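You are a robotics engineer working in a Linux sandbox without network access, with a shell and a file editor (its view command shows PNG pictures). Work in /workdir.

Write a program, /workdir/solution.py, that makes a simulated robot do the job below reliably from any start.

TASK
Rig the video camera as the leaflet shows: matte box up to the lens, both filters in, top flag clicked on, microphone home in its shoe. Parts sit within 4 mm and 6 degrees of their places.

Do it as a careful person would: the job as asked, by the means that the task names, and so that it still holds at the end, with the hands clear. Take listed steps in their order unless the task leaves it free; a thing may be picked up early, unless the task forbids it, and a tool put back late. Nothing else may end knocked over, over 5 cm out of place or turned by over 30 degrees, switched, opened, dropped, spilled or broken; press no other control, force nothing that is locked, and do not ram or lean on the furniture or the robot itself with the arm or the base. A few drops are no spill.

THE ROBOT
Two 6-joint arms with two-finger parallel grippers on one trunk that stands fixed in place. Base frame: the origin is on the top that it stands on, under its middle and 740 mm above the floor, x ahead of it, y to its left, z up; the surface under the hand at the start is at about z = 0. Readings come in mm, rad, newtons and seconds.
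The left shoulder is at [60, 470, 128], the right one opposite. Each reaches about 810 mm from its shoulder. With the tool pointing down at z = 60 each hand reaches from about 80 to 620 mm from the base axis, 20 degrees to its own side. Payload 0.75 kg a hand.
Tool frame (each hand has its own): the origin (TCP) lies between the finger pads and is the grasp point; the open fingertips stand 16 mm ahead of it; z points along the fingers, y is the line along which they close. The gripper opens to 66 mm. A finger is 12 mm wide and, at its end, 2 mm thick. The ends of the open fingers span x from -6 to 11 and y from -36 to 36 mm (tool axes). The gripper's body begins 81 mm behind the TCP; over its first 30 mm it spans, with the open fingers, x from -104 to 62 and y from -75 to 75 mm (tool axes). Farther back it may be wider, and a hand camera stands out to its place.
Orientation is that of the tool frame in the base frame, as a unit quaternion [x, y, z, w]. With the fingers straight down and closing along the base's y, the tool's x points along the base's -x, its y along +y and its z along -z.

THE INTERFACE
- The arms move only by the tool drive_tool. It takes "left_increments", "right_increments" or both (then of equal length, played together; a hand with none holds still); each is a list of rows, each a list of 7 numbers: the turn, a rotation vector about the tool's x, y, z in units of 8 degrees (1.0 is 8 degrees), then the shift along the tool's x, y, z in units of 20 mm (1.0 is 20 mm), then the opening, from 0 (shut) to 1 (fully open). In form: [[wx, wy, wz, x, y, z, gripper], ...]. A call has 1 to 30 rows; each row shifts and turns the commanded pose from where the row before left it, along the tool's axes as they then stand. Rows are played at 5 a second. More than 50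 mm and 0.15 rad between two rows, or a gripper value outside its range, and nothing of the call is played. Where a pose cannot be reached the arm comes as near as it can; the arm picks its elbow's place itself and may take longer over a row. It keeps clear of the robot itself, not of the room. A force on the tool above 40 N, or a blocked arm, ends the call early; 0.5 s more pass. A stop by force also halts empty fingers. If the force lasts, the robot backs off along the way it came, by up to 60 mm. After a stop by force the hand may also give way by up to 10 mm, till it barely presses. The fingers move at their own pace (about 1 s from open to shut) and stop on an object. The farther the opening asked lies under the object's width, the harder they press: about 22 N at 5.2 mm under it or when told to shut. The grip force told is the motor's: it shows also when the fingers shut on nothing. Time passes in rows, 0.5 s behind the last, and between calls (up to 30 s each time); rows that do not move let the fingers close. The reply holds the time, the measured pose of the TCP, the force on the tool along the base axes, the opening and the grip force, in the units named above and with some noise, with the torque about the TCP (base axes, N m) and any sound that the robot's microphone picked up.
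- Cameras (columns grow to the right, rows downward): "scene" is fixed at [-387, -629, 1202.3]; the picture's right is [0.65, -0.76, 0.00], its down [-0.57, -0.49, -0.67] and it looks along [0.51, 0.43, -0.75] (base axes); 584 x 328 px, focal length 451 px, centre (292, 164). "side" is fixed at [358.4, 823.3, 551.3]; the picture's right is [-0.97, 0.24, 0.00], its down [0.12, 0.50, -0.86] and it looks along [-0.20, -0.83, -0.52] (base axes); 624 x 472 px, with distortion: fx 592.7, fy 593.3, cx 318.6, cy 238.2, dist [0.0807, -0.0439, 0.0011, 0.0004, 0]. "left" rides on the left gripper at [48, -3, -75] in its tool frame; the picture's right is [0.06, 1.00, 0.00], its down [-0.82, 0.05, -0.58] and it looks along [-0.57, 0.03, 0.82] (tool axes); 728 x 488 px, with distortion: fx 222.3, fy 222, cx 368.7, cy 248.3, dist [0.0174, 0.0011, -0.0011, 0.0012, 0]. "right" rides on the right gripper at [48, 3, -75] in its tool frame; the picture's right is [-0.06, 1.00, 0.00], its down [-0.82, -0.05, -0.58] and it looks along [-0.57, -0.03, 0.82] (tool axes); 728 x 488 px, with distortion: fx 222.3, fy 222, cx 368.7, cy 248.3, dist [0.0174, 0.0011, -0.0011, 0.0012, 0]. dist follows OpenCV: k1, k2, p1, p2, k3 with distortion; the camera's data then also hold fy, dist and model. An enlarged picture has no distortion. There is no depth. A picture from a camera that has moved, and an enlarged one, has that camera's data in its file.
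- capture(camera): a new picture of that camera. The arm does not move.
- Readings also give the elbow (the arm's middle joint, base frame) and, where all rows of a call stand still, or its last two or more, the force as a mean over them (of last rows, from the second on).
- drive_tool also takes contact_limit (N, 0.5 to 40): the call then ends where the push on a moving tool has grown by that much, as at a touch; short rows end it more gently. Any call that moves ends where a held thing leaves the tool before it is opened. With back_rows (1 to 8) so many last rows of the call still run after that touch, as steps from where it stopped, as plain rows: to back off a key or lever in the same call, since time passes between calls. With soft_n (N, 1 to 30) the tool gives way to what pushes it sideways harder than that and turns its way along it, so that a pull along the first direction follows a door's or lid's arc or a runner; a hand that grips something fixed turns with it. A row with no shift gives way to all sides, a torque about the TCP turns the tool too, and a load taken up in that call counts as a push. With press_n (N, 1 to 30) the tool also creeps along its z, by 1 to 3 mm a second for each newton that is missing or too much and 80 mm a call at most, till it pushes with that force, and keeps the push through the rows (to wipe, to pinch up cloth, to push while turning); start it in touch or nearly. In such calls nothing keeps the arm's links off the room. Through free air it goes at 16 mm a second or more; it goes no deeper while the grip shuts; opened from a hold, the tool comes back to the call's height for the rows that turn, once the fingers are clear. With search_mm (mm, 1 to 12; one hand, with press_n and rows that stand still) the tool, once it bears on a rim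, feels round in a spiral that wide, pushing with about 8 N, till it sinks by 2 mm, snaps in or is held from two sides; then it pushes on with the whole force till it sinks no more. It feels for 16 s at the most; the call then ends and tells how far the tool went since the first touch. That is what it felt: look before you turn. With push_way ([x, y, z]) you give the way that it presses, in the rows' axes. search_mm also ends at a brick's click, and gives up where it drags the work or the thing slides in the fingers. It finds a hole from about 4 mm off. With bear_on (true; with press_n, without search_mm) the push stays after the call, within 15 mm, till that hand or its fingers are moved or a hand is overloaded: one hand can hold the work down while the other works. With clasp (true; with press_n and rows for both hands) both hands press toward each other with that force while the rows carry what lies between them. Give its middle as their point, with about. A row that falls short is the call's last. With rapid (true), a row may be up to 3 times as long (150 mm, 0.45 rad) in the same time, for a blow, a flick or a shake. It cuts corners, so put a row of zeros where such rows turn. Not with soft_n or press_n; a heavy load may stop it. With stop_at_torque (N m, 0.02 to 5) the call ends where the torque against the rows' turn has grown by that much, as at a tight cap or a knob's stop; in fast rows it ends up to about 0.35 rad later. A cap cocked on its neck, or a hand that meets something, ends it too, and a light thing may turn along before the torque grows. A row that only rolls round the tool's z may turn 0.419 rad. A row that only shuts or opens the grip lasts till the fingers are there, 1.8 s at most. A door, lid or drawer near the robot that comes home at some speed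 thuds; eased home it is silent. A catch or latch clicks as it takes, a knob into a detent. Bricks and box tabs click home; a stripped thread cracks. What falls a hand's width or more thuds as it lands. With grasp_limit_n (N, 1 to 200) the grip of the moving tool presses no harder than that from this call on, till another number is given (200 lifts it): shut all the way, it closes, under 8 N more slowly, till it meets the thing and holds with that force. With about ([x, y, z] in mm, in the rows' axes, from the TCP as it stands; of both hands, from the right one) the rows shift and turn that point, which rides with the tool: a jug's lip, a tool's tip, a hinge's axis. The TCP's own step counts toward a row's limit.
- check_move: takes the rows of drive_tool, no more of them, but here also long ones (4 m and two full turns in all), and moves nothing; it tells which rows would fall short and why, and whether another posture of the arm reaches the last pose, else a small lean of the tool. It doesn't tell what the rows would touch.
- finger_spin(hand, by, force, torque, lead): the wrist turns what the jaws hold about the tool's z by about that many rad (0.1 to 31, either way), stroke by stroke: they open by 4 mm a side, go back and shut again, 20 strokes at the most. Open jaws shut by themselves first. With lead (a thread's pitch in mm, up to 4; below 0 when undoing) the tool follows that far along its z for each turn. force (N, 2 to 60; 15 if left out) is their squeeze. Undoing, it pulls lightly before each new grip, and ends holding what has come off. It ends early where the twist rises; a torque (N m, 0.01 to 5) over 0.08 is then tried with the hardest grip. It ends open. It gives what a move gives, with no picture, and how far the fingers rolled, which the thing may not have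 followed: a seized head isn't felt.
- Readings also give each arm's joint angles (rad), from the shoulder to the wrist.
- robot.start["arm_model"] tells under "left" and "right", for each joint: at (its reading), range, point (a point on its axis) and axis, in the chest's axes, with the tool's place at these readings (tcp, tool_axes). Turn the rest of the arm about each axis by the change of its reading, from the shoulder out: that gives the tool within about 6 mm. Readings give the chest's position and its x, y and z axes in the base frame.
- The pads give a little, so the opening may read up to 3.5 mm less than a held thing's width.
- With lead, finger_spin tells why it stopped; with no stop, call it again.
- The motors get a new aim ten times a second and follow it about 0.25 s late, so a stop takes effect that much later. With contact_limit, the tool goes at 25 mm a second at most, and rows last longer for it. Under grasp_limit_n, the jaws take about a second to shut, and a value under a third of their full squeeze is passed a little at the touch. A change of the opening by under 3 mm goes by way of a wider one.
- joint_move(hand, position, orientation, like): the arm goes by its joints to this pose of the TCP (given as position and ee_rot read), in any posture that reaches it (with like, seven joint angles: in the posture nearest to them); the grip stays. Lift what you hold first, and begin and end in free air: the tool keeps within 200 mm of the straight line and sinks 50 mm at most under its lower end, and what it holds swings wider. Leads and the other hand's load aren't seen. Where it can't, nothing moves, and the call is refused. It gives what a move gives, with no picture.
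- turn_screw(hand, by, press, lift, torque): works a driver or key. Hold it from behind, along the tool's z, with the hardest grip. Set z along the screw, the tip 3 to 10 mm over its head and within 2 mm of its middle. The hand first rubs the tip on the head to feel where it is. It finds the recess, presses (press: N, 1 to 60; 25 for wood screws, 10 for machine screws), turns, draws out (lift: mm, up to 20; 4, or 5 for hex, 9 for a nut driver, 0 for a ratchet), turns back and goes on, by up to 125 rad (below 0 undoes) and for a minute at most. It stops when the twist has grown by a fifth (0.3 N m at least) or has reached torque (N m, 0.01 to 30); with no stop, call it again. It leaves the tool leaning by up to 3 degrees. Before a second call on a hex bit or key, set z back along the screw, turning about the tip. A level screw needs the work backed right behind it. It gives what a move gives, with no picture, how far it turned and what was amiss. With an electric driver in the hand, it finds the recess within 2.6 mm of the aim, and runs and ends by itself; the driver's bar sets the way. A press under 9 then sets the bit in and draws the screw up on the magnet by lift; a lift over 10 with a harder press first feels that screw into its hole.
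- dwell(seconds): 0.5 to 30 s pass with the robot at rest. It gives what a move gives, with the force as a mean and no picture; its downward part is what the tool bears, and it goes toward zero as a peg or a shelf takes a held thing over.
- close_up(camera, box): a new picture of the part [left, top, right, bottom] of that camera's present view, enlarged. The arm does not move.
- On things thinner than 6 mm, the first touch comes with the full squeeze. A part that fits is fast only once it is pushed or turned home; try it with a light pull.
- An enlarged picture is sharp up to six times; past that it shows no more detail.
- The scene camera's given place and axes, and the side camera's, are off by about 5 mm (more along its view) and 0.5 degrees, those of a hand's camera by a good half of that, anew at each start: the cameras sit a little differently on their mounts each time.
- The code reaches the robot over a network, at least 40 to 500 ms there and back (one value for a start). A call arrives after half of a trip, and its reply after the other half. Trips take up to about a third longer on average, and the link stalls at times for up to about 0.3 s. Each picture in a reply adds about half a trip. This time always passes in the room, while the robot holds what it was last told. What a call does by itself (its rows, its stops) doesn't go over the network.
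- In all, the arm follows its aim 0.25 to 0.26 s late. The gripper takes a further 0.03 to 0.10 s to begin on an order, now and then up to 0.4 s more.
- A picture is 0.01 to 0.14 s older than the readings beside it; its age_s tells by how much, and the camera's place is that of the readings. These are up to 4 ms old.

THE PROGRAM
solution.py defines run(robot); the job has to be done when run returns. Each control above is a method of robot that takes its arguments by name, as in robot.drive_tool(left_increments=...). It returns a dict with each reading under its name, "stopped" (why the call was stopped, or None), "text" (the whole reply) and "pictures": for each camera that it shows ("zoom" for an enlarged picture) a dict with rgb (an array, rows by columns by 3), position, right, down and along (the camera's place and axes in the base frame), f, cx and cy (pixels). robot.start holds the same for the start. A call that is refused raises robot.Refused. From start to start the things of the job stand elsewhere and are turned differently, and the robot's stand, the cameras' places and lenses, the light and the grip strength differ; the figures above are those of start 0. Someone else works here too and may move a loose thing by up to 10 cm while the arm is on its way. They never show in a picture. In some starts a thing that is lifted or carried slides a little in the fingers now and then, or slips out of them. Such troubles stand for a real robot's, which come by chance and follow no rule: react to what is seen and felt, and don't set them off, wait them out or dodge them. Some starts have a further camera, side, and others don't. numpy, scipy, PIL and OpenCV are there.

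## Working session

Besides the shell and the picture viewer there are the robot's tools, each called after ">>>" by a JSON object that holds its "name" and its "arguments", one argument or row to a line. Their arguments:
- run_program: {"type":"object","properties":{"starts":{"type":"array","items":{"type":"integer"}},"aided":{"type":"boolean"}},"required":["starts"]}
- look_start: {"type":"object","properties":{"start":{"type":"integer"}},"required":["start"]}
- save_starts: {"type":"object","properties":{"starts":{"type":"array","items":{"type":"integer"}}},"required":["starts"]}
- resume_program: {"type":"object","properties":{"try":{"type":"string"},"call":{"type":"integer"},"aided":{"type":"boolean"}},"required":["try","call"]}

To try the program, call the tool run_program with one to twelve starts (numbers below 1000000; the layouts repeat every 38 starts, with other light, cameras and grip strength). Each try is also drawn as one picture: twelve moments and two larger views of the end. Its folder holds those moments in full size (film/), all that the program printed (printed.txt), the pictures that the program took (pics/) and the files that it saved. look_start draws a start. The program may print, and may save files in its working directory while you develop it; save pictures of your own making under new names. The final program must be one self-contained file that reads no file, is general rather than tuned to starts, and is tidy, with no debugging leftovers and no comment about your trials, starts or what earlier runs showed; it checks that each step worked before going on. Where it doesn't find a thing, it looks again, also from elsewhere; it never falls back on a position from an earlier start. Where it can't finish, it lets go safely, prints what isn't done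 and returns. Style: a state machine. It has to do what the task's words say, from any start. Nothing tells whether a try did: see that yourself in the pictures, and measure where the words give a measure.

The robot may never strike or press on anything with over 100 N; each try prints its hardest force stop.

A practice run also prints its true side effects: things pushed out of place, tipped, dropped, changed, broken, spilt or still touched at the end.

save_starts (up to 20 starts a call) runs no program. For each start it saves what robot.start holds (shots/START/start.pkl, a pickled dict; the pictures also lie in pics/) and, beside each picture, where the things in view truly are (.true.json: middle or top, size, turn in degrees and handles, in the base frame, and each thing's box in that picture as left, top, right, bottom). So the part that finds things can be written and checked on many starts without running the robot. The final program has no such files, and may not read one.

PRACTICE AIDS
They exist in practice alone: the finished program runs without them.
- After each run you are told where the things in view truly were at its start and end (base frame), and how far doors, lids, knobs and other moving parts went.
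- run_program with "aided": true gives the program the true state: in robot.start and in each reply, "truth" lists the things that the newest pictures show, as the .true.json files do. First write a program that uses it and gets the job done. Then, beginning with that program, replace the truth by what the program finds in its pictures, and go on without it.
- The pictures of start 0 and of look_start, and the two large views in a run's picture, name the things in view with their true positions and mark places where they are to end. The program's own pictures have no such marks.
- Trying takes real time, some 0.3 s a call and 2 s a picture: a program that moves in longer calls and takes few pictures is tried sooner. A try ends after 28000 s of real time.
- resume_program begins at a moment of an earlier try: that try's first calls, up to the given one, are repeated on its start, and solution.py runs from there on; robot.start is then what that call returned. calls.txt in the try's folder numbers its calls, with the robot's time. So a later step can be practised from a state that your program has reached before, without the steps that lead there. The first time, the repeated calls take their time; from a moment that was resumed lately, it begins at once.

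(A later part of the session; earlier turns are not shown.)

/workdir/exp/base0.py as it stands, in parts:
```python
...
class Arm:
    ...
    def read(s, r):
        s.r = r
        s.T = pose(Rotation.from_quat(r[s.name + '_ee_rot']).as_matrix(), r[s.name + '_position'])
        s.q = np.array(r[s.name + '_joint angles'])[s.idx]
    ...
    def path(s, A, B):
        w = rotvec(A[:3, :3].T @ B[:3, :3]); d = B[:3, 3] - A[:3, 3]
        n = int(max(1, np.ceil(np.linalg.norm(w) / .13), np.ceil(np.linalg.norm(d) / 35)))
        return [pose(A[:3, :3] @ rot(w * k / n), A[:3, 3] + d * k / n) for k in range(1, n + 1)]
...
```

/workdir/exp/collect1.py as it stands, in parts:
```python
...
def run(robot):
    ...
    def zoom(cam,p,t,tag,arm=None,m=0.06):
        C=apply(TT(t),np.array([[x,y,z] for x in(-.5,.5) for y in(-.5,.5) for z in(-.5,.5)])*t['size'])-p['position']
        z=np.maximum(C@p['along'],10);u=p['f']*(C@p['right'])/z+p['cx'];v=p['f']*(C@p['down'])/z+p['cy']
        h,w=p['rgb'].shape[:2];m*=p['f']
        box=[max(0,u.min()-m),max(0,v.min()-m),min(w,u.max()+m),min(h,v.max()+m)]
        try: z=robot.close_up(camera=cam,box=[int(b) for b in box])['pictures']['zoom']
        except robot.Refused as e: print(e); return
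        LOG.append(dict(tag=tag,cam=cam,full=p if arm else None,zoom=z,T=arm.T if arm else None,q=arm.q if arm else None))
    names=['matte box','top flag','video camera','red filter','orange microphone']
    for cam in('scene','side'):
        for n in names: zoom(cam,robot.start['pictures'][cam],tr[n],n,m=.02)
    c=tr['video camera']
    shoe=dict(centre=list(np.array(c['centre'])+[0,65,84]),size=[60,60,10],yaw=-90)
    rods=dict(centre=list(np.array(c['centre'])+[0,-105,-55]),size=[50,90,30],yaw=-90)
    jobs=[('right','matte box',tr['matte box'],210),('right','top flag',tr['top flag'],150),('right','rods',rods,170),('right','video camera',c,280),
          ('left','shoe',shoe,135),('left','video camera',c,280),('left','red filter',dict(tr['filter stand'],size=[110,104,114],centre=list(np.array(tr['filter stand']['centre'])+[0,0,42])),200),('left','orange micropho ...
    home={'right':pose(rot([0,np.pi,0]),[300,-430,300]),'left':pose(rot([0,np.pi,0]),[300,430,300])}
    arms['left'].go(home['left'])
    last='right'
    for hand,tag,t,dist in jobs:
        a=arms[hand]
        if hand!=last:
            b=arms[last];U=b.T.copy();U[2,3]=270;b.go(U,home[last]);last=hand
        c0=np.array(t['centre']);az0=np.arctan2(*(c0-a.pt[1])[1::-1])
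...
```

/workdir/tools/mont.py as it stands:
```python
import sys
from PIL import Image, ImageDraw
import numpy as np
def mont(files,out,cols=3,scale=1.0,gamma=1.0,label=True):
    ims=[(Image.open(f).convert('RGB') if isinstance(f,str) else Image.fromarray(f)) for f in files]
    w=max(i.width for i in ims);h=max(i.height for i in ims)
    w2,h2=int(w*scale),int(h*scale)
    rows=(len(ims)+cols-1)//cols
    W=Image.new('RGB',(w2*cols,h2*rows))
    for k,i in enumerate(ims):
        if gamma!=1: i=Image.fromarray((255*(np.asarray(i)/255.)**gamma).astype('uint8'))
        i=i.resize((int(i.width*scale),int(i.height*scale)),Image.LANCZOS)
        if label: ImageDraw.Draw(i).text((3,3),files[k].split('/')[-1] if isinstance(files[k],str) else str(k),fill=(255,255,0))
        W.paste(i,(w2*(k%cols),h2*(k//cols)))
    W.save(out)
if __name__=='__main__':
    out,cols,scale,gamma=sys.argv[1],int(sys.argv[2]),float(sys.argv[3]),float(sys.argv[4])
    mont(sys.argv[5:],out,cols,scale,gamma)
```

View /workdir/view/a.png

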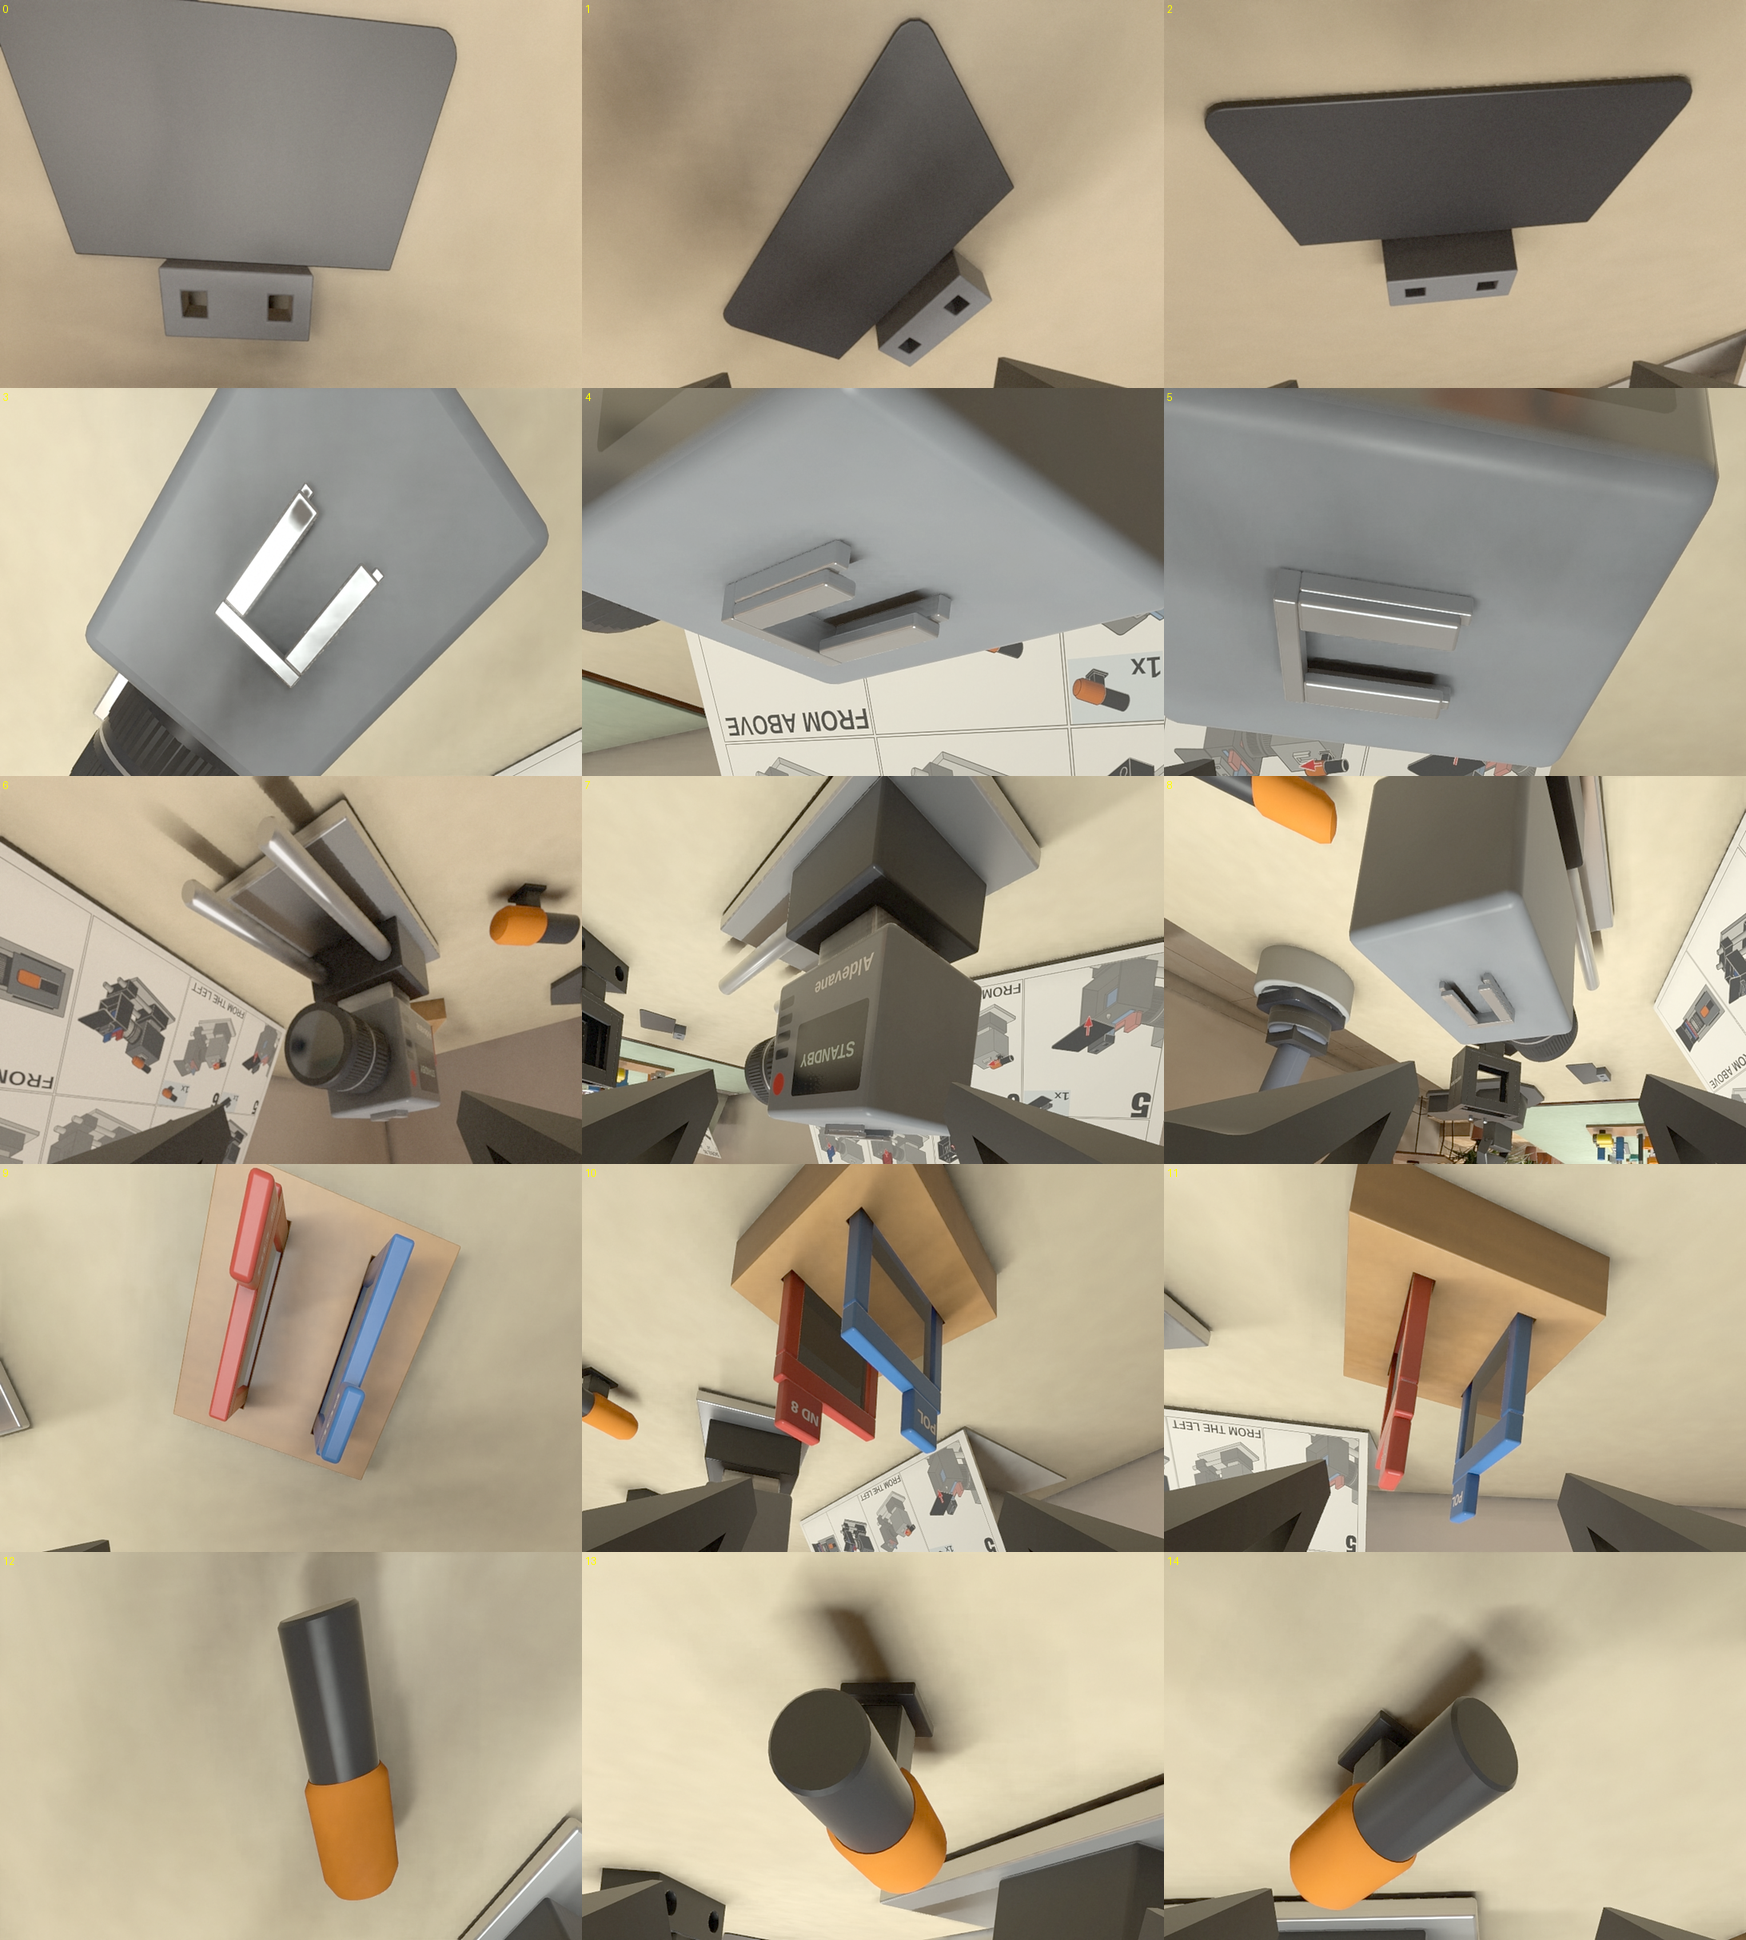

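```bash
cd /workdir && cat > src/a_geom.py <<'E'
import itertools

import cv2
import numpy as np
from scipy.spatial.transform import Rotation

# ---------------------------------------------------------------- geometry

X, Y, Z = np.eye(3)
DEG = np.pi / 180


def rot(v):
    return cv2.Rodrigues(np.asarray(v, float))[0]


def rotvec(R):
    return Rotation.from_matrix(R[:3, :3]).as_rotvec()


def pose(R=None, p=(0, 0, 0)):
    T = np.eye(4)
    if R is not None:
        T[:3, :3] = R
    T[:3, 3] = p
    return T


def shift(x=0.0, y=0.0, z=0.0):
    return pose(None, (x, y, z))


def turn(v):
    return pose(rot(v))


def inv(T):
    return pose(T[:3, :3].T, -T[:3, :3].T @ T[:3, 3])


def apply(T, P):
    return np.asarray(P, float) @ T[:3, :3].T + T[:3, 3]


def norm(v):
    return np.linalg.norm(v, axis=-1)


def unit(v):
    v = np.asarray(v, float)
    return v / np.maximum(norm(v), 1e-12)[..., None]


def nudge(d):
    """The pose of a shift and a rotation vector, given as six numbers."""
    return pose(rot(d[3:]), d[:3])


def offset(T):
    return np.r_[T[:3, 3], rotvec(T)]


def adjoint(T):
    """Carries a small motion from the axes of T to those that T is given in."""
    R = T[:3, :3]
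    A = np.zeros((6, 6))
    A[:3, :3] = A[3:, 3:] = R
    A[:3, 3:] = np.cross(T[:3, 3], R.T).T
    return A


def corners(*spans):
    return np.array(list(itertools.product(*spans)), float)


E
cat > src/b_shape.py <<'E'
# ------------------------------------------------------------------ shapes

class Shape:
    """A rigid thing: convex solids that hide what lies behind them, and points along its edges."""

    STEP = 1.43

    def __init__(self):
        self.planes, self.hulls, self.paints, self.rows = [], [], [], []

    def solid(self, normals, points, paint):
        normals, points = np.array(normals, float), np.array(points, float)
        self.planes.append(np.c_[normals, (points @ normals.T).max(0)])
        self.hulls.append(points)
        self.paints.append(paint)

    def mark(self, at, along, out, spread, radius, weight, owner):
        """Edge points: the surface curves round `at` with `radius`, its normals within acos(spread) of `out`."""
        rows = np.empty((len(at), 13))
        rows[:, 0:3], rows[:, 3:6], rows[:, 6:9] = at, along, out
        rows[:, 9:] = spread, radius, weight, owner
        self.rows.append(rows)

    def line(self, a, b, out, spread=2.0, radius=0.0, weight=1.0, owner=-1):
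        a, b = np.array(a, float), np.array(b, float)
        n = max(1, int((norm(b - a) - 1.1) / self.STEP))
        s = (np.arange(n)[:, None] + 1.0) / (n + 1)
        self.mark(a + s * (b - a), unit(b - a), out, spread, radius, weight, owner)

    def outline(self, points, out, weight=1.0):
        for a, b in zip(points, np.roll(points, -1, 0)):
            self.line(a, b, out, weight=weight)

    def ring(self, centre, out, radius, weight=1.0, owner=-1):
        e = spokes(out, max(10, int(2 * np.pi * radius / self.STEP)))
        at, along = np.array(centre) + radius * e, np.cross(out, e)
        if owner < 0:
            self.mark(at, along, out, 2.0, 0.0, weight, owner)
        else:
            self.mark(at, along, unit(e + out), 0.707, 0.0, weight, owner)

    def block(self, xs, ys, zs, paint, bevel=0.0, weight=1.0):
        spans = np.sort([xs, ys, zs], 1).astype(float)
        self.solid([X, -X, Y, -Y, Z, -Z], corners(*spans), paint)
        core = spans + [bevel, -bevel]
        for k, i, j in itertools.product(range(3), (0, 1), (0, 1)):
            u, v = (k + 1) % 3, (k + 2) % 3
            ends, out = np.empty((2, 3)), np.zeros(3)
            ends[:, k], ends[:, u], ends[:, v] = core[k], core[u, i], core[v, j]
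            out[u], out[v] = 2 * i - 1, 2 * j - 1
            self.line(*ends, unit(out), 0.707, bevel, weight, len(self.planes) - 1)

    def rod(self, a, b, radius, paint, ends=(None, None), weight=1.0):
        """A cylinder; an end may be chamfered by (length, radius left)."""
        a, b = np.array(a, float), np.array(b, float)
        axis = unit(b - a)
        e = spokes(axis, 12)
        (la, ra), (lb, rb) = [end or (0.0, radius) for end in ends]
        a1, b1 = a + la * axis, b - lb * axis
        self.solid([*e, axis, -axis], [*(a + ra * e), *(a1 + radius * e), *(b1 + radius * e), *(b + rb * e)], paint)
        owner = len(self.planes) - 1
        for side in (1, -1):
            self.line(a1, b1, side * e[0], -1.0, radius, weight, owner)
        self.ring(a, -axis, ra, weight, owner)
        self.ring(b, axis, rb, weight, owner)

    def plate(self, polygon, zs, paint):
        """A convex polygon, counter-clockwise, drawn out along z."""
        a = np.c_[polygon, np.zeros(len(polygon))]
        b = np.roll(a, -1, 0)
        outs = unit(np.cross(b - a, Z))
        self.solid([*outs, Z, -Z], [*(a + zs[0] * Z), *(a + zs[1] * Z)], paint)
        for p, q, out in zip(a, b, outs):
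            for z, side in zip(zs, (-Z, Z)):
                self.line(p + z * Z, q + z * Z, unit(out + side), 0.707, 0.0, 1.0, len(self.planes) - 1)

    def done(self):
        """Stacks the solids and drops edges where two of them meet flush."""
        self.first = np.cumsum([0] + [len(p) for p in self.planes[:-1]])
        self.planes = np.vstack(self.planes)
        self.points = np.vstack(self.hulls)
        self.low, self.high = self.points.min(0), self.points.max(0)
        self.middle = (self.low + self.high) / 2
        self.reach = norm(self.points - self.middle).max()
        rows = np.vstack(self.rows) if self.rows else np.zeros((0, 13))
        out, side = rows[:, 6:9], np.cross(rows[:, 3:6], rows[:, 6:9])
        apex = rows[:, :3] + 1.414 * rows[:, 10:11] * out
        filled = sum((self.depth(apex + 0.4 * d) > 0).astype(int) for d in (out, side, -side))
        square = abs(rows[:, 9] - 0.707) < 0.01
        rows[square & (filled == 2), 9] = 1.5
        self.rows = rows[(~square | (filled == 0) | (filled == 2)) & (rows[:, 11] > 0)]
        return self

    def depth(self, P):
        """About how deep the points lie inside (negative outside)."""
        d = self.planes[:, 3] - P @ self.planes[:, :3].T
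        return np.minimum.reduceat(d, self.first, 1).max(1)

    def entry(self, eye, P, grow):
        """For each point and solid, where on the way from the eye to the point the solid begins (inf: missed)."""
        den = (P - eye) @ self.planes[:, :3].T
        den[abs(den) < 1e-9] = 1e-9
        t = (self.planes[:, 3] + grow - self.planes[:, :3] @ eye) / den
        enter = np.maximum.reduceat(np.where(den < 0, t, -np.inf), self.first, 1)
        leave = np.minimum.reduceat(np.where(den > 0, t, np.inf), self.first, 1)
        return np.where((enter < leave) & (enter > 0), enter, np.inf)

    def hides(self, eye, P, grow):
        return (self.entry(eye, P, grow) < 1).any(1)

    def contour(self, eye):
        """Where each edge point appears from the eye, whether it is on a silhouette, and whether it faces the eye."""
        at, along, out = self.rows[:, :3], self.rows[:, 3:6], self.rows[:, 6:9]
        spread, radius = self.rows[:, 9], self.rows[:, 10]
        back = eye - at
        back -= along * (back * along).sum(1)[:, None]
        lean = np.minimum(radius / np.maximum(norm(back), 1e-6), 0.9)[:, None]
        back = unit(back)
        n = np.cross(along, back)
        n *= np.where((n * out).sum(1) < 0, -1, 1)[:, None]
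        n = n * np.sqrt(1 - lean ** 2) + back * lean
        rim = (n * out).sum(1) >= spread
        front = (unit(eye - at) * out).sum(1) > np.where(spread > 1.8, 0.15, np.where(spread > 1, -0.6, 0.0))
        return at + radius[:, None] * np.where(rim[:, None], n, out), rim, rim | (front & (radius < 2))

    def edges(self, eye):
        """The edge points that the eye can see: their numbers, places and silhouette flags."""
        P, rim, facing = self.contour(eye)
        k = np.flatnonzero(facing)
        hit = self.entry(eye, P[k], -0.12) < 1
        owner = self.rows[k, 12].astype(int)
        hit[np.flatnonzero(owner >= 0), owner[owner >= 0]] = False
        k = k[~hit.any(1)]
        return k, P[k], rim[k]


def spokes(axis, n):
    u = unit(np.cross(axis, Y if abs(axis[1]) < 0.9 else X))
    a = 2 * np.pi * np.arange(n)[:, None] / n
    return np.cos(a) * u + np.sin(a) * np.cross(axis, u)


E
cat > tools/pm.py <<'E'
# parametric models for dimension fitting
exec(open('/workdir/src/a_geom.py').read());exec(open('/workdir/src/b_shape.py').read())
from types import SimpleNamespace as NS
def box(d):
    d=NS(**d);s=Shape();k='black'
    s.block((d.fx0,d.fx1),(-d.fy,d.fy),(0,d.fz),k)
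    for y in(-d.by,d.by):
        s.ring((d.fx0,y,d.bz),-X,d.br);s.ring((d.fx1,y,d.bz),X,d.br)
    s.block((d.nx0,d.nx1),(-d.ny,d.ny),(d.fz,d.z0),k,d.bev)
    x0,x1=-d.hx,d.hx
    for g in(-1,1):
        s.block((x0,d.xh),(g*d.sy,g*46),(d.z0,d.z1),k,d.bev)
        s.block((d.xh,x1),(g*(46-d.t),g*46),(d.z0,d.z1),k,d.bev)
        for xs in((x0,d.xa),(d.xb,d.xh)):
            s.block(xs,(g*d.wy,g*d.sy),(d.wz0,d.wz1),k,d.bev)
        s.block((d.dx0,d.dx1),(g*d.dy,g*d.sy),(d.zf,d.dz),k,d.bev)
        s.rod((d.px,g*d.py,d.z1),(d.px,g*d.py,d.pz),d.pr,'steel',(None,(1.,d.pr2)))
    for xs in((x0,d.xa),(d.xb,d.xh)):
        s.block(xs,(-d.sy,d.sy),(d.wz1,d.z1),k,d.bev)
        s.block(xs,(-d.sy,d.sy),(d.zf,d.wz0),k,d.bev)
    s.block((x0,d.xh),(-d.sy,d.sy),(d.z0,d.zf),k,d.bev)
    s.block((d.xh,x1),(d.t-46,46-d.t),(d.z0,d.z0+d.t),k,d.bev)
    s.block((d.xh,x1),(d.t-46,46-d.t),(d.z1-d.t,d.z1),k,d.bev)
    return s.done()
def flag(d):
    d=NS(**d);s=Shape()
    s.block((d.x0,d.x1),(-d.y,d.y),(0,d.h),'grey')
    half=[(d.x1,d.py0),(d.px1,d.py1),(35.5,d.py2)]
    s.plate([(x,-y) for x,y in half]+half[::-1],(d.pz0,d.pz1),'grey')
    s.rows=[r for r in s.rows if not (r[:,0].min()>d.px1-.01 and r[:,0].max()<35.49)]
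    for y in(-d.hy,d.hy):
        s.outline([(d.hx+a*d.hw,y+b*d.hv,d.h) for a,b in((-1,-1),(1,-1),(1,1),(-1,1))],Z)
    return s.done()
def mic(d):
    d=NS(**d);s=Shape()
    s.block((d.fx0,d.fx1),(-d.fy,d.fy),(0,d.fz),'black',.4)
    s.block((d.nx0,d.nx1),(-d.ny,d.ny),(d.fz,22),'black',.4)
    s.rod((-41,0,d.z),(d.xm,0,d.z),d.r,'black',((d.c,d.r-d.c),None))
    s.rod((d.xm,0,d.z),(41,0,d.z),d.R,'orange',((d.l0,d.r0),(d.l1,d.r1)))
    return s.done()
def filt(d,s,x,g,k,z=0):
    s.block((x-d.t,x+d.t),(-d.w,d.w),(z,z+d.b0),k,d.bev)
    s.block((x-d.t,x+d.t),(-d.w,d.w),(z+d.b1,z+d.h),k,d.bev)
    for q in(-1,1): s.block((x-d.t,x+d.t),(q*d.wi,q*d.w),(z+d.b0,z+d.b1),k,d.bev)
    s.block((x-1,x+1),(-d.wi,d.wi),(z+d.b0,z+d.b1),'glass',weight=0)
    s.block((x-d.tt,x+d.tt),(g*d.ty0,g*d.ty1),(z+d.h,z+106),k,d.tbev)
def stand(d):
    d=NS(**d);s=Shape()
    s.block((-55,55),(-d.sy,d.sy),(0,d.sz),'wood')
    filt(d,s,d.xr,-1,'red',8);filt(d,s,d.xb,1,'blue',8)
    for x in(-24,24): s.outline([(x+a*d.ox,b*d.oy,d.sz) for a,b in((-1,-1),(1,-1),(1,1),(-1,1))],Z)
    return s.done()
def rig(d):
    d=NS(**d);s=Shape()
    s.block((-125,d.px1),(-d.py,d.py),(0,d.pz),'steel',d.pbev)
    s.block((d.kx0,d.kx1),(-d.ky,d.ky),(d.pz,d.kz),'black',d.kbev)
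    s.block((d.nx0,d.nx1),(-d.ny,d.ny),(d.kz,d.z0),'steel',1.)
    s.block((d.x0,d.x1),(-d.y,d.y),(d.z0,d.z1),'grey',d.bev)
    s.rod((d.x1,0,d.lz),(d.lx,0,d.lz),d.lr,'black',(None,(d.lc,d.lr2)))
    for g in(-1,1):
        s.rod((d.kx1,g*d.ry,d.rz),(125,g*d.ry,d.rz),d.rr,'steel',(None,(1.,d.rr2)))
        s.block((d.sx0,d.sx1),(g*d.sy1,g*d.sy2),(d.z1,d.sz0),'steel',.4)
        s.block((d.sx0,d.sx1),(g*d.sy0,g*d.sy2),(d.sz0,d.sz1),'steel',.4)
    s.block((d.sx1,d.sx2),(-d.sy2,d.sy2),(d.z1,d.sz1),'steel',.4)
    s.outline([(d.wx0,-d.y,d.wz0),(d.wx1,-d.y,d.wz0),(d.wx1,-d.y,d.wz1),(d.wx0,-d.y,d.wz1)],-Y)
    return s.done()
D0=dict(
box=dict(fx0=-24,fx1=10,fy=43,fz=30,by=30,bz=15,br=8,nx0=-20,nx1=5,ny=15,z0=50,z1=142,bev=.5,hx=28,xh=1,sy=38,t=3,xa=-25,xb=-2,wy=27,wz0=69,wz1=123,dx0=-15,dx1=-12,dy=30,dz=136,zf=58,px=16,py=12,pz=150,pr=3,pr2=2),
flag=dict(x0=-35.5,x1=-16.5,y=21,h=16,py0=45,px1=28,py1=54,py2=49,pz0=0,pz1=2,hy=12,hx=-26,hw=3.5,hv=3.5),
mic=dict(fx0=-10,fx1=10,fy=10,fz=3,nx0=-7,nx1=7,ny=5,z=30,xm=3,r=11,c=1,R=14,l0=2,r0=12,l1=6,r1=9),
stand=dict(sy=52,sz=30,xr=24,xb=-24,t=3,w=37,wi=27,b0=12,b1=70,h=82,bev=1.,tt=4,ty0=12,ty1=36,tbev=1.5,ox=4,oy=38),
rig=dict(px1=85,py=55,pz=10,pbev=1.5,kx0=-105,kx1=-15,ky=45,kz=55,kbev=1.5,nx0=-90,nx1=-30,ny=28,x0=-115,x1=-10,y=45,z0=75,z1=168,bev=5,lz=120,lx=60,lr=33,lc=2,lr2=31,ry=30,rz=38,rr=7.5,rr2=6.5,sx0=-75,sx1=-45,sx2=-41,sy0=7,sy1=11,sy2=14,sz0=172,sz1=175,wx0=-103,wx1=-43,wz0=115,wz1=155))
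F=dict(box=box,flag=flag,mic=mic,stand=stand,rig=rig)
E
cat > src/d_image.py <<'E'
# ---------------------------------------------------------------- pictures

class Picture:
    """A picture with its lens model and edge finding."""

    BINS = 12

    def __init__(self, data):
        self.rgb = np.asarray(data['rgb'], np.float32)
        self.height, self.width = self.rgb.shape[:2]
        self.f = np.array([data['f'], data.get('fy', data['f'])], float)
        self.centre = np.array([data['cx'], data['cy']], float) - 0.5
        self.dist = np.array(data.get('dist', np.zeros(5)), float)
        self.tone = 60 * np.log(self.rgb + 40)
        self.cache = {}

    def bend(self, xy):
        k1, k2, p1, p2, k3 = self.dist
        x, y = xy[..., 0], xy[..., 1]
        r2 = np.minimum(x * x + y * y, 4.5)
        radial = 1 + r2 * (k1 + r2 * (k2 + r2 * k3))
        return np.stack([x * radial + 2 * p1 * x * y + p2 * (r2 + 2 * x * x),
                         y * radial + 2 * p2 * x * y + p1 * (r2 + 2 * y * y)], -1)

    def project(self, P):
        xy = np.clip(P[..., :2] / np.maximum(P[..., 2:], 1e-3), -50, 50)
        return (self.bend(xy) if self.dist.any() else xy) * self.f + self.centre

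    def rays(self, uv):
        seen = (np.asarray(uv, float) - self.centre) / self.f
        xy = seen.copy()
        for _ in range(6):
            xy += seen - self.bend(xy)
        return np.concatenate([xy, np.ones_like(xy[..., :1])], -1)

    def inside(self, uv, margin=3):
        return ((uv >= margin) & (uv <= [self.width - 1 - margin, self.height - 1 - margin])).all(-1)

    def edge_maps(self, slack):
        """For each direction, how near (on the scale of slack pixels) each place is to an edge that runs that way."""
        cell = 1 if slack < 3 else 2
        if ('ridges', cell) not in self.cache:
            self.cache['ridges', cell] = self.ridges(cell)
        if slack not in self.cache:
            strength, angle = self.cache['ridges', cell]
            maps = np.zeros((self.BINS,) + strength.shape, np.float32)
            for k in range(self.BINS):
                runs = abs((angle - np.pi * k / self.BINS + np.pi / 2) % np.pi - np.pi / 2) < 0.3
                for level in (1.0, 2.5):
                    far = cv2.distanceTransform(np.uint8(~(runs & (strength > level))), cv2.DIST_L2, 3)
                    maps[k] += 0.5 * np.exp(-0.5 * np.minimum(far * (cell / slack), 9) ** 2)
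                maps[k] -= 0.7 * cv2.blur(maps[k], (int(12 * slack / cell) | 1,) * 2)
            maps[:, [0, -1]] = maps[:, :, [0, -1]] = 0.1
            self.cache[slack] = maps
        return self.cache[slack], cell

    def ridges(self, cell):
        tone = cv2.GaussianBlur(self.tone, (0, 0), 0.5 + 0.5 * cell)[::cell, ::cell]
        gx, gy = (cv2.Scharr(tone, cv2.CV_32F, *d) / 32 for d in ((1, 0), (0, 1)))
        xx, yy, xy = (gx * gx).sum(2), (gy * gy).sum(2), (gx * gy).sum(2)
        size, angle = np.sqrt(xx + yy), 0.5 * np.arctan2(2 * xy, xx - yy)
        v, u = np.indices(size.shape, np.float32)
        crest = np.ones(size.shape, bool)
        for side in (1, -1):
            crest &= size >= cv2.remap(size, u + side * np.cos(angle), v + side * np.sin(angle), cv2.INTER_LINEAR)
        floor = cv2.medianBlur(np.uint8(np.minimum(size * 40, 255)), 21) / np.float32(40)
        return crest * size / (0.7 + 2.2 * np.minimum(floor, 1.5)), angle

    def closeness(self, uv, normal, slack):
        """Edge support for points uv (..., n, 2) whose edges have the given normals."""
        maps, cell = self.edge_maps(slack)
        k = np.rint(np.arctan2(normal[..., 1], normal[..., 0]) * self.BINS / np.pi).astype(int) % self.BINS
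        u = np.clip(uv[..., 0] / cell + 0.5, 0, maps.shape[2] - 1).astype(int)
        v = np.clip(uv[..., 1] / cell + 0.5, 0, maps.shape[1] - 1).astype(int)
        return maps[k, v, u]

    def crossings(self, uv, normal, reach):
        """The three clearest edges across each point's normal: their distances in pixels and their clearness, 0 to 1."""
        steps = np.arange(-reach - 4, reach + 5)
        tangent = normal[:, ::-1] * [1, -1]
        profile = 0
        for aside in (-2.4, -1.2, 0, 1.2, 2.4):
            at = np.float32((uv + aside * tangent)[:, None] + steps[:, None] * normal[:, None])
            profile = profile + cv2.remap(self.tone, at, None, cv2.INTER_LINEAR, borderMode=cv2.BORDER_REPLICATE) / 5
        slope = norm(2 * (profile[:, 3:-1] - profile[:, 1:-3]) + profile[:, 4:] - profile[:, :-4]) / 8
        left, mid, right = slope[:, :-2], slope[:, 1:-1], slope[:, 2:]
        noise = 0.45 + 1.8 * np.minimum(np.percentile(slope, 30, axis=1, keepdims=True), 0.8)
        size = np.where((mid >= left) & (mid > right) & (mid > noise), mid, 0)
        where = steps[3:-3] + 0.5 * (right - left) / np.maximum(2 * mid - left - right, 1e-6)
        best = np.argsort(-size, 1)[:, :3]
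        size, where = np.take_along_axis(size, best, 1), np.take_along_axis(where, best, 1)
        clear = np.clip((size / noise - 1) / 1.5, 0, 1) * np.sqrt(size / np.maximum(size[:, :1], 1e-6))
        return np.where(size > 0, where, 0), clear


class Sight:
    """The edge points of a shape as one picture should show them, with how they move as the shape does."""

    def __init__(self, picture, shape, T, blockers=(), spacing=5.0):
        eye = inv(T)[:3, 3]
        k, P, rim = shape.edges(eye)
        C = apply(T, P)
        uv = picture.project(C)
        run = picture.project(C + 0.1 * shape.rows[k, 3:6] @ T[:3, :3].T) - uv
        wanted = np.minimum(norm(run) * 10 * shape.STEP / spacing, 1.0)
        keep = picture.inside(uv) & (C[:, 2] > 20) & ((k * 0.618034) % 1 < wanted)
        for other, B, grow in blockers:
            keep[keep] = ~other.hides(inv(B)[:3, 3], apply(inv(B), C[keep]), grow)
        self.index, self.points, self.rim, self.uv = k[keep], P[keep], rim[keep], uv[keep]
        self.normal = unit(run[keep])[:, ::-1] * [1, -1]
        self.scale = picture.f[0] / C[keep, 2]
        self.weight = shape.rows[self.index, 11] * np.where(self.rim, 1.0, 0.5)
        self.blur = np.where(self.rim, 0.08, 0.1 + 0.5 * shape.rows[self.index, 10]) * self.scale
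        slide = np.stack([picture.project(C[keep] + 0.01 * T[:3, i]) - self.uv for i in range(3)], -1) * 100
        self.flow = np.concatenate([slide, np.cross(self.points[:, None], slide)], -1)
        self.across = np.einsum('ni,nij->nj', self.normal, self.flow)

    def __len__(self):
        return len(self.uv)


E
cat > tools/fitdims.py <<'E'
import sys,pickle,json,os
sys.path.insert(0,'/workdir/tools')
from pm import *
exec(open('/workdir/src/d_image.py').read())
from mont import mont
rng=np.random.default_rng(0)
np.set_printoptions(suppress=True,precision=2,linewidth=200)
TAG={'matte box':'box','top flag':'flag','video camera':'rig','rods':'rig','shoe':'rig','red filter':'stand','orange microphone':'mic'}
TR={'box':'matte box','flag':'top flag','rig':'video camera','stand':'filter stand','mic':'orange microphone'}
def campose(p):
    U,_,V=np.linalg.svd(np.c_[p['right'],p['down'],p['along']]);return pose(U@V,p['position'])
def truepose(t): return pose(rot([0,0,t['yaw']*DEG]),[*t['centre'][:2],t['foot_top_z'][0]])
def coarse(pic,shape,T,L,blk=()):
    # L: 6xk sqrt covariance in object frame
    for rep in range(2):
        s=Sight(pic,shape,T,blk,spacing=12)
        if len(s)<10: return T
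        Fl=s.flow@L;k=L.shape[1]
        M=np.einsum('nik,nil->kl',Fl,Fl)/len(s);ev,V=np.linalg.eigh(M);sd=np.sqrt(np.maximum(ev,1e-9))
        z=rng.normal(size=(4000,k))*1.2
        for slack in(16,8,4,2):
            if slack>sd.max() and slack>2: continue
            for it in range(2):
                sc=(pic.closeness(s.uv+np.einsum('nik,mk->mni',Fl,z),s.normal,slack)*s.weight).sum(1)/s.weight.sum()-.003*(z*z).sum(1)
                top=z[np.argsort(-sc)[:25]]
                z=np.vstack([top,np.repeat(top,40,0)+(rng.normal(size=(1000,k))*np.minimum(.6,slack*.7/sd))@V.T])
        T=T@nudge(L@top[0]);L=L*.4
    return T
def match(pic,s,reach):
    d,c=pic.crossings(s.uv,s.normal,reach);return d,c
def assign(d,c,pred,sig):
    w=c*np.exp(-.5*((d-pred[:,None])/sig[:,None])**2);j=w.argmax(1);n=np.arange(len(d))
    return d[n,j],w[n,j]
def fine(pic,shape,T,sigs=(5,3,2,1.5),blk=()):
    for sg in sigs:
        s=Sight(pic,shape,T,blk)
        if len(s)<10: return T,0
        d,c=match(pic,s,int(2.5*sg)+2);x=np.zeros(6)
        for it in range(4):
            y,w=assign(d,c,s.across@x,np.hypot(sg,s.blur));W=w*s.weight
            x=np.linalg.solve(s.across.T@(s.across*W[:,None])+np.diag([.05]*3+[2000]*3),s.across.T@(W*y))
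        T=T@nudge(x)
    return T,W.sum()/s.weight.sum()
def overlay(pic,shape,T,gamma=.55,blk=()):
    im=(255*(pic.rgb/255)**gamma).astype('uint8').copy();s=Sight(pic,shape,T,blk,spacing=4)
    for (u,v),r in zip(s.uv,s.rim): cv2.circle(im,(int(u*16),int(v*16)),16,(0,255,0) if r else (255,0,255),-1,cv2.LINE_AA,4)
    return im
def load(name):
    out=[]
    for st in(6,8,27):
        L,tr,am=pickle.load(open(f'/workdir/runs/006_start{st}/log.pkl','rb'))
        for i,e in enumerate(L):
            if TAG[e['tag']]==name and not(st==27 and name=='flag' and i>9):
                C=campose(e['zoom']);O=truepose(tr[TR[name]])
                out.append(NS(st=st,i=i,pic=Picture(e['zoom']),T0=inv(C)@O,C=C,O=O,cam=e['cam'],e=e))
    return out
def dims(name):
    f=f'/workdir/tools/dims_{name}.json'
    return {**D0[name],**(json.load(open(f)) if os.path.exists(f) else {})}
def init(v,shape):
    a=(3.,3.*DEG) if v.cam in('left','right') else (6.,.6*DEG)
    L=np.c_[adjoint(inv(v.T0))@np.diag([a[0]]*3+[a[1]]*3),np.diag([3,3,3,.01,.01,.01])]
    v.T=coarse(v.pic,shape,v.T0,L);v.T,v.q=fine(v.pic,shape,v.T)
def bundle(name,V,d,sigs,fixed=()):
    keys=[k for k in d if k not in fixed]
    for sg in sigs:
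        sh=F[name](d);alt=[]
        for k in keys:
            for h in(1e-4,-1e-4):
                a=F[name]({**d,k:d[k]+h})
                if len(a.rows)==len(sh.rows):break
            else: a=sh
            alt.append((a,h))
        n=len(keys);H=np.zeros((n+6*len(V),)*2);g=np.zeros(len(H))
        for j,v in enumerate(V):
            s=Sight(v.pic,sh,v.T,spacing=3);eye=inv(v.T)[:3,3]
            ix=np.r_[:n,n+6*j:n+6*j+6];H[ix[n:],ix[n:]]+=[.5]*3+[2000]*3
            if len(s)<10: continue
            Jd=np.stack([((a.contour(eye)[0][s.index]-s.points)/h*s.across[:,:3]).sum(1) for a,h in alt],1)
            Jd[abs(Jd)>100]=0
            sig=np.maximum(1.2,sg*s.scale)
            dd,c=match(v.pic,s,int(2.5*sig.max())+2);y,w=assign(dd,c,np.zeros(len(s)),np.hypot(sig,s.blur))
            v.q=(w*s.weight).sum()/s.weight.sum();W=w*s.weight/(.25+s.blur**2)
            J=np.c_[Jd,s.across];H[np.ix_(ix,ix)]+=J.T@(J*W[:,None]);g[ix]+=J.T@(W*y)
        H[range(n),range(n)]+=8
        x=np.linalg.solve(H,g)
        for k,e in zip(keys,x): d[k]=float(d[k]+e)
        for k in keys:
            if 'bev' in k: d[k]=max(d[k],0.01)
        for j,v in enumerate(V): v.T=v.T@nudge(x[n+6*j:n+6*j+6])
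    return dict(zip(keys,np.sqrt(np.diag(np.linalg.inv(H)))[:n]))
if __name__=='__main__':
    name=sys.argv[1];d=dims(name);sigs=eval(sys.argv[2])
    for a in sys.argv[3:]:
        k,x=a.split('=');d[k]=float(x)
    V=load(name);sh=F[name](d)
    for v in V: init(v,sh)
    if sigs:
        q=np.median([v.q for v in V]);sd=bundle(name,[v for v in V if v.q>.7*q],d,sigs)
        print(' '.join(f'{k}={d[k]:.2f}'+('?' if sd[k]>.12 else '') for k in d))
    json.dump(d,open(f'/workdir/tools/dims_{name}.json','w'))
    sh=F[name](d)
    for v in V: v.T,v.q=fine(v.pic,sh,v.T)
    print(' '.join(f'{j}({v.st}:{v.i})={v.q:.2f}' for j,v in enumerate(V)))
    for j,v in enumerate(V): cv2.imwrite(f'/workdir/view/{name}{j}.png',overlay(v.pic,sh,v.T)[...,::-1])
    pickle.dump([(v.st,v.i,v.cam,v.T,v.q,v.C,v.O,v.e['q'],v.e['T']) for v in V],open(f'/workdir/tools/poses_{name}.pkl','wb'))
E
export OMP_NUM_THREADS=1 OPENBLAS_NUM_THREADS=1; time (for n in box flag mic stand rig; do python3 tools/fitdims.py $n "[3,3,3,2,2,2,1.5,1.5,1,1,1,.6,.6]"; done)
```

```text
fx0=-27.74 fx1=12.17 fy=46.10 fz=31.91 by=30.22 bz=15.94 br=7.71 nx0=-25.62 nx1=2.01 ny=15.52 z0=55.59 z1=142.74 bev=0.01 hx=27.98 xh=0.22 sy=37.73 t=0.04 xa=-24.52 xb=-1.74 wy=25.20 wz0=75.11 wz1=127.07 dx0=-15.10 dx1=-15.03 dy=30.03 dz=142.54 zf=60.75 px=17.38 py=12.13 pz=151.22 pr=1.61 pr2=1.81
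0(6:0)=0.75 1(6:5)=0.65 2(6:10)=0.59 3(6:11)=0.75 4(6:12)=0.71 5(6:13)=0.55 6(8:0)=0.65 7(8:5)=0.78 8(8:10)=0.60 9(8:11)=0.59 10(8:12)=0.60 11(8:13)=0.75 12(27:0)=0.74 13(27:5)=0.48 14(27:10)=0.56 15(27:11)=0.72 16(27:12)=0.56 17(27:13)=0.69
x0=-35.71 x1=-17.79 y=20.95 h=15.19 py0=46.26 px1=27.81? py1=54.93 py2=49.00? pz0=0.53 pz1=0.66 hy=12.03 hx=-26.68 hw=3.47 hv=3.44
0(6:1)=0.95 1(6:6)=0.91 2(6:14)=0.93 3(6:15)=0.96 4(6:16)=0.82 5(6:17)=0.88 6(8:1)=0.96 7(8:6)=0.78 8(8:14)=0.91 9(8:15)=0.86 10(8:16)=0.86 11(8:17)=0.97 12(27:1)=0.97 13(27:6)=0.96
fx0=-10.22? fx1=13.83? fy=10.34 fz=1.35 nx0=-6.31? nx1=10.10? ny=4.52 z=29.67 xm=-3.44? r=11.31 c=1.00? R=13.76 l0=2.00? r0=11.48 l1=6.00? r1=9.00?
0(6:4)=0.78 1(6:9)=0.83 2(6:31)=0.93 3(6:32)=0.72 4(6:33)=0.80 5(8:4)=0.89 6(8:9)=0.78 7(8:32)=0.92 8(27:4)=0.89 9(27:9)=0.23 10(27:31)=0.80
sy=51.99 sz=29.66 xr=24.04 xb=-24.05 t=3.83 w=36.86 wi=28.12 b0=12.00? b1=67.99 h=81.71 bev=0.52 tt=3.83 ty0=8.25 ty1=33.85 tbev=1.61 ox=4.96 oy=38.13
0(6:3)=0.89 1(6:8)=0.91 2(6:27)=0.82 3(6:28)=0.90 4(6:29)=0.93 5(6:30)=0.89 6(8:3)=0.93 7(8:8)=0.79 8(8:28)=0.85 9(8:29)=0.83 10(8:30)=0.90 11(8:31)=0.95 12(27:3)=0.93 13(27:8)=0.83 14(27:27)=0.79 15(27:28)=0.91 16(27:29)=0.89 17(27:30)=0.91
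px1=79.85 py=56.09 pz=9.33 pbev=0.01 kx0=-107.25 kx1=-23.17 ky=46.74 kz=54.48 kbev=3.30? nx0=-90.29? nx1=-39.04 ny=28.58 x0=-116.94 x1=-13.14 y=41.33 z0=79.30 z1=170.67 bev=4.67 lz=124.40 lx=59.55? lr=30.58 lc=2.00? lr2=30.16? ry=30.90 rz=35.55 rr=7.76 rr2=6.50? sx0=-79.85 sx1=-48.47 sx2=-47.99 sy0=7.42 sy1=10.77 sy2=13.64 sz0=174.35 sz1=177.16 wx0=-107.74 wx1=-45.18 wz0=113.74 wz1=157.51
0(6:2)=0.82 1(6:7)=0.77 2(6:18)=0.84 3(6:19)=0.85 4(6:20)=0.75 5(6:21)=0.75 6(6:22)=0.72 7(6:23)=0.92 8(6:24)=0.81 9(6:25)=0.80 10(6:26)=0.75 11(8:2)=0.80 12(8:7)=0.83 13(8:18)=0.78 14(8:19)=0.85 15(8:20)=0.82 16(8:21)=0.73 17(8:22)=0.75 18(8:23)=0.67 19(8:24)=0.85 20(8:25)=0.82 21(8:26)=0.79 22(8:27)=0.74 23(27:2)=0.77 24(27:7)=0.74 25(27:18)=0.84 26(27:19)=0.70 27(27:20)=0.73 28(27:21)=0.84 29(27:22)=0.74 30(27:23)=0.71 31(27:24)=0.71 32(27:25)=0.83 33(27:26)=0.76
real	1m26.606s
user	1m23.575s
sys	0m2.867s
```

```bash
cd /workdir && python3 tools/mont.py view/a.png 2 1.25 1 view/box{2,4,8,10,11,17}.png
```

```text
(no output)
```

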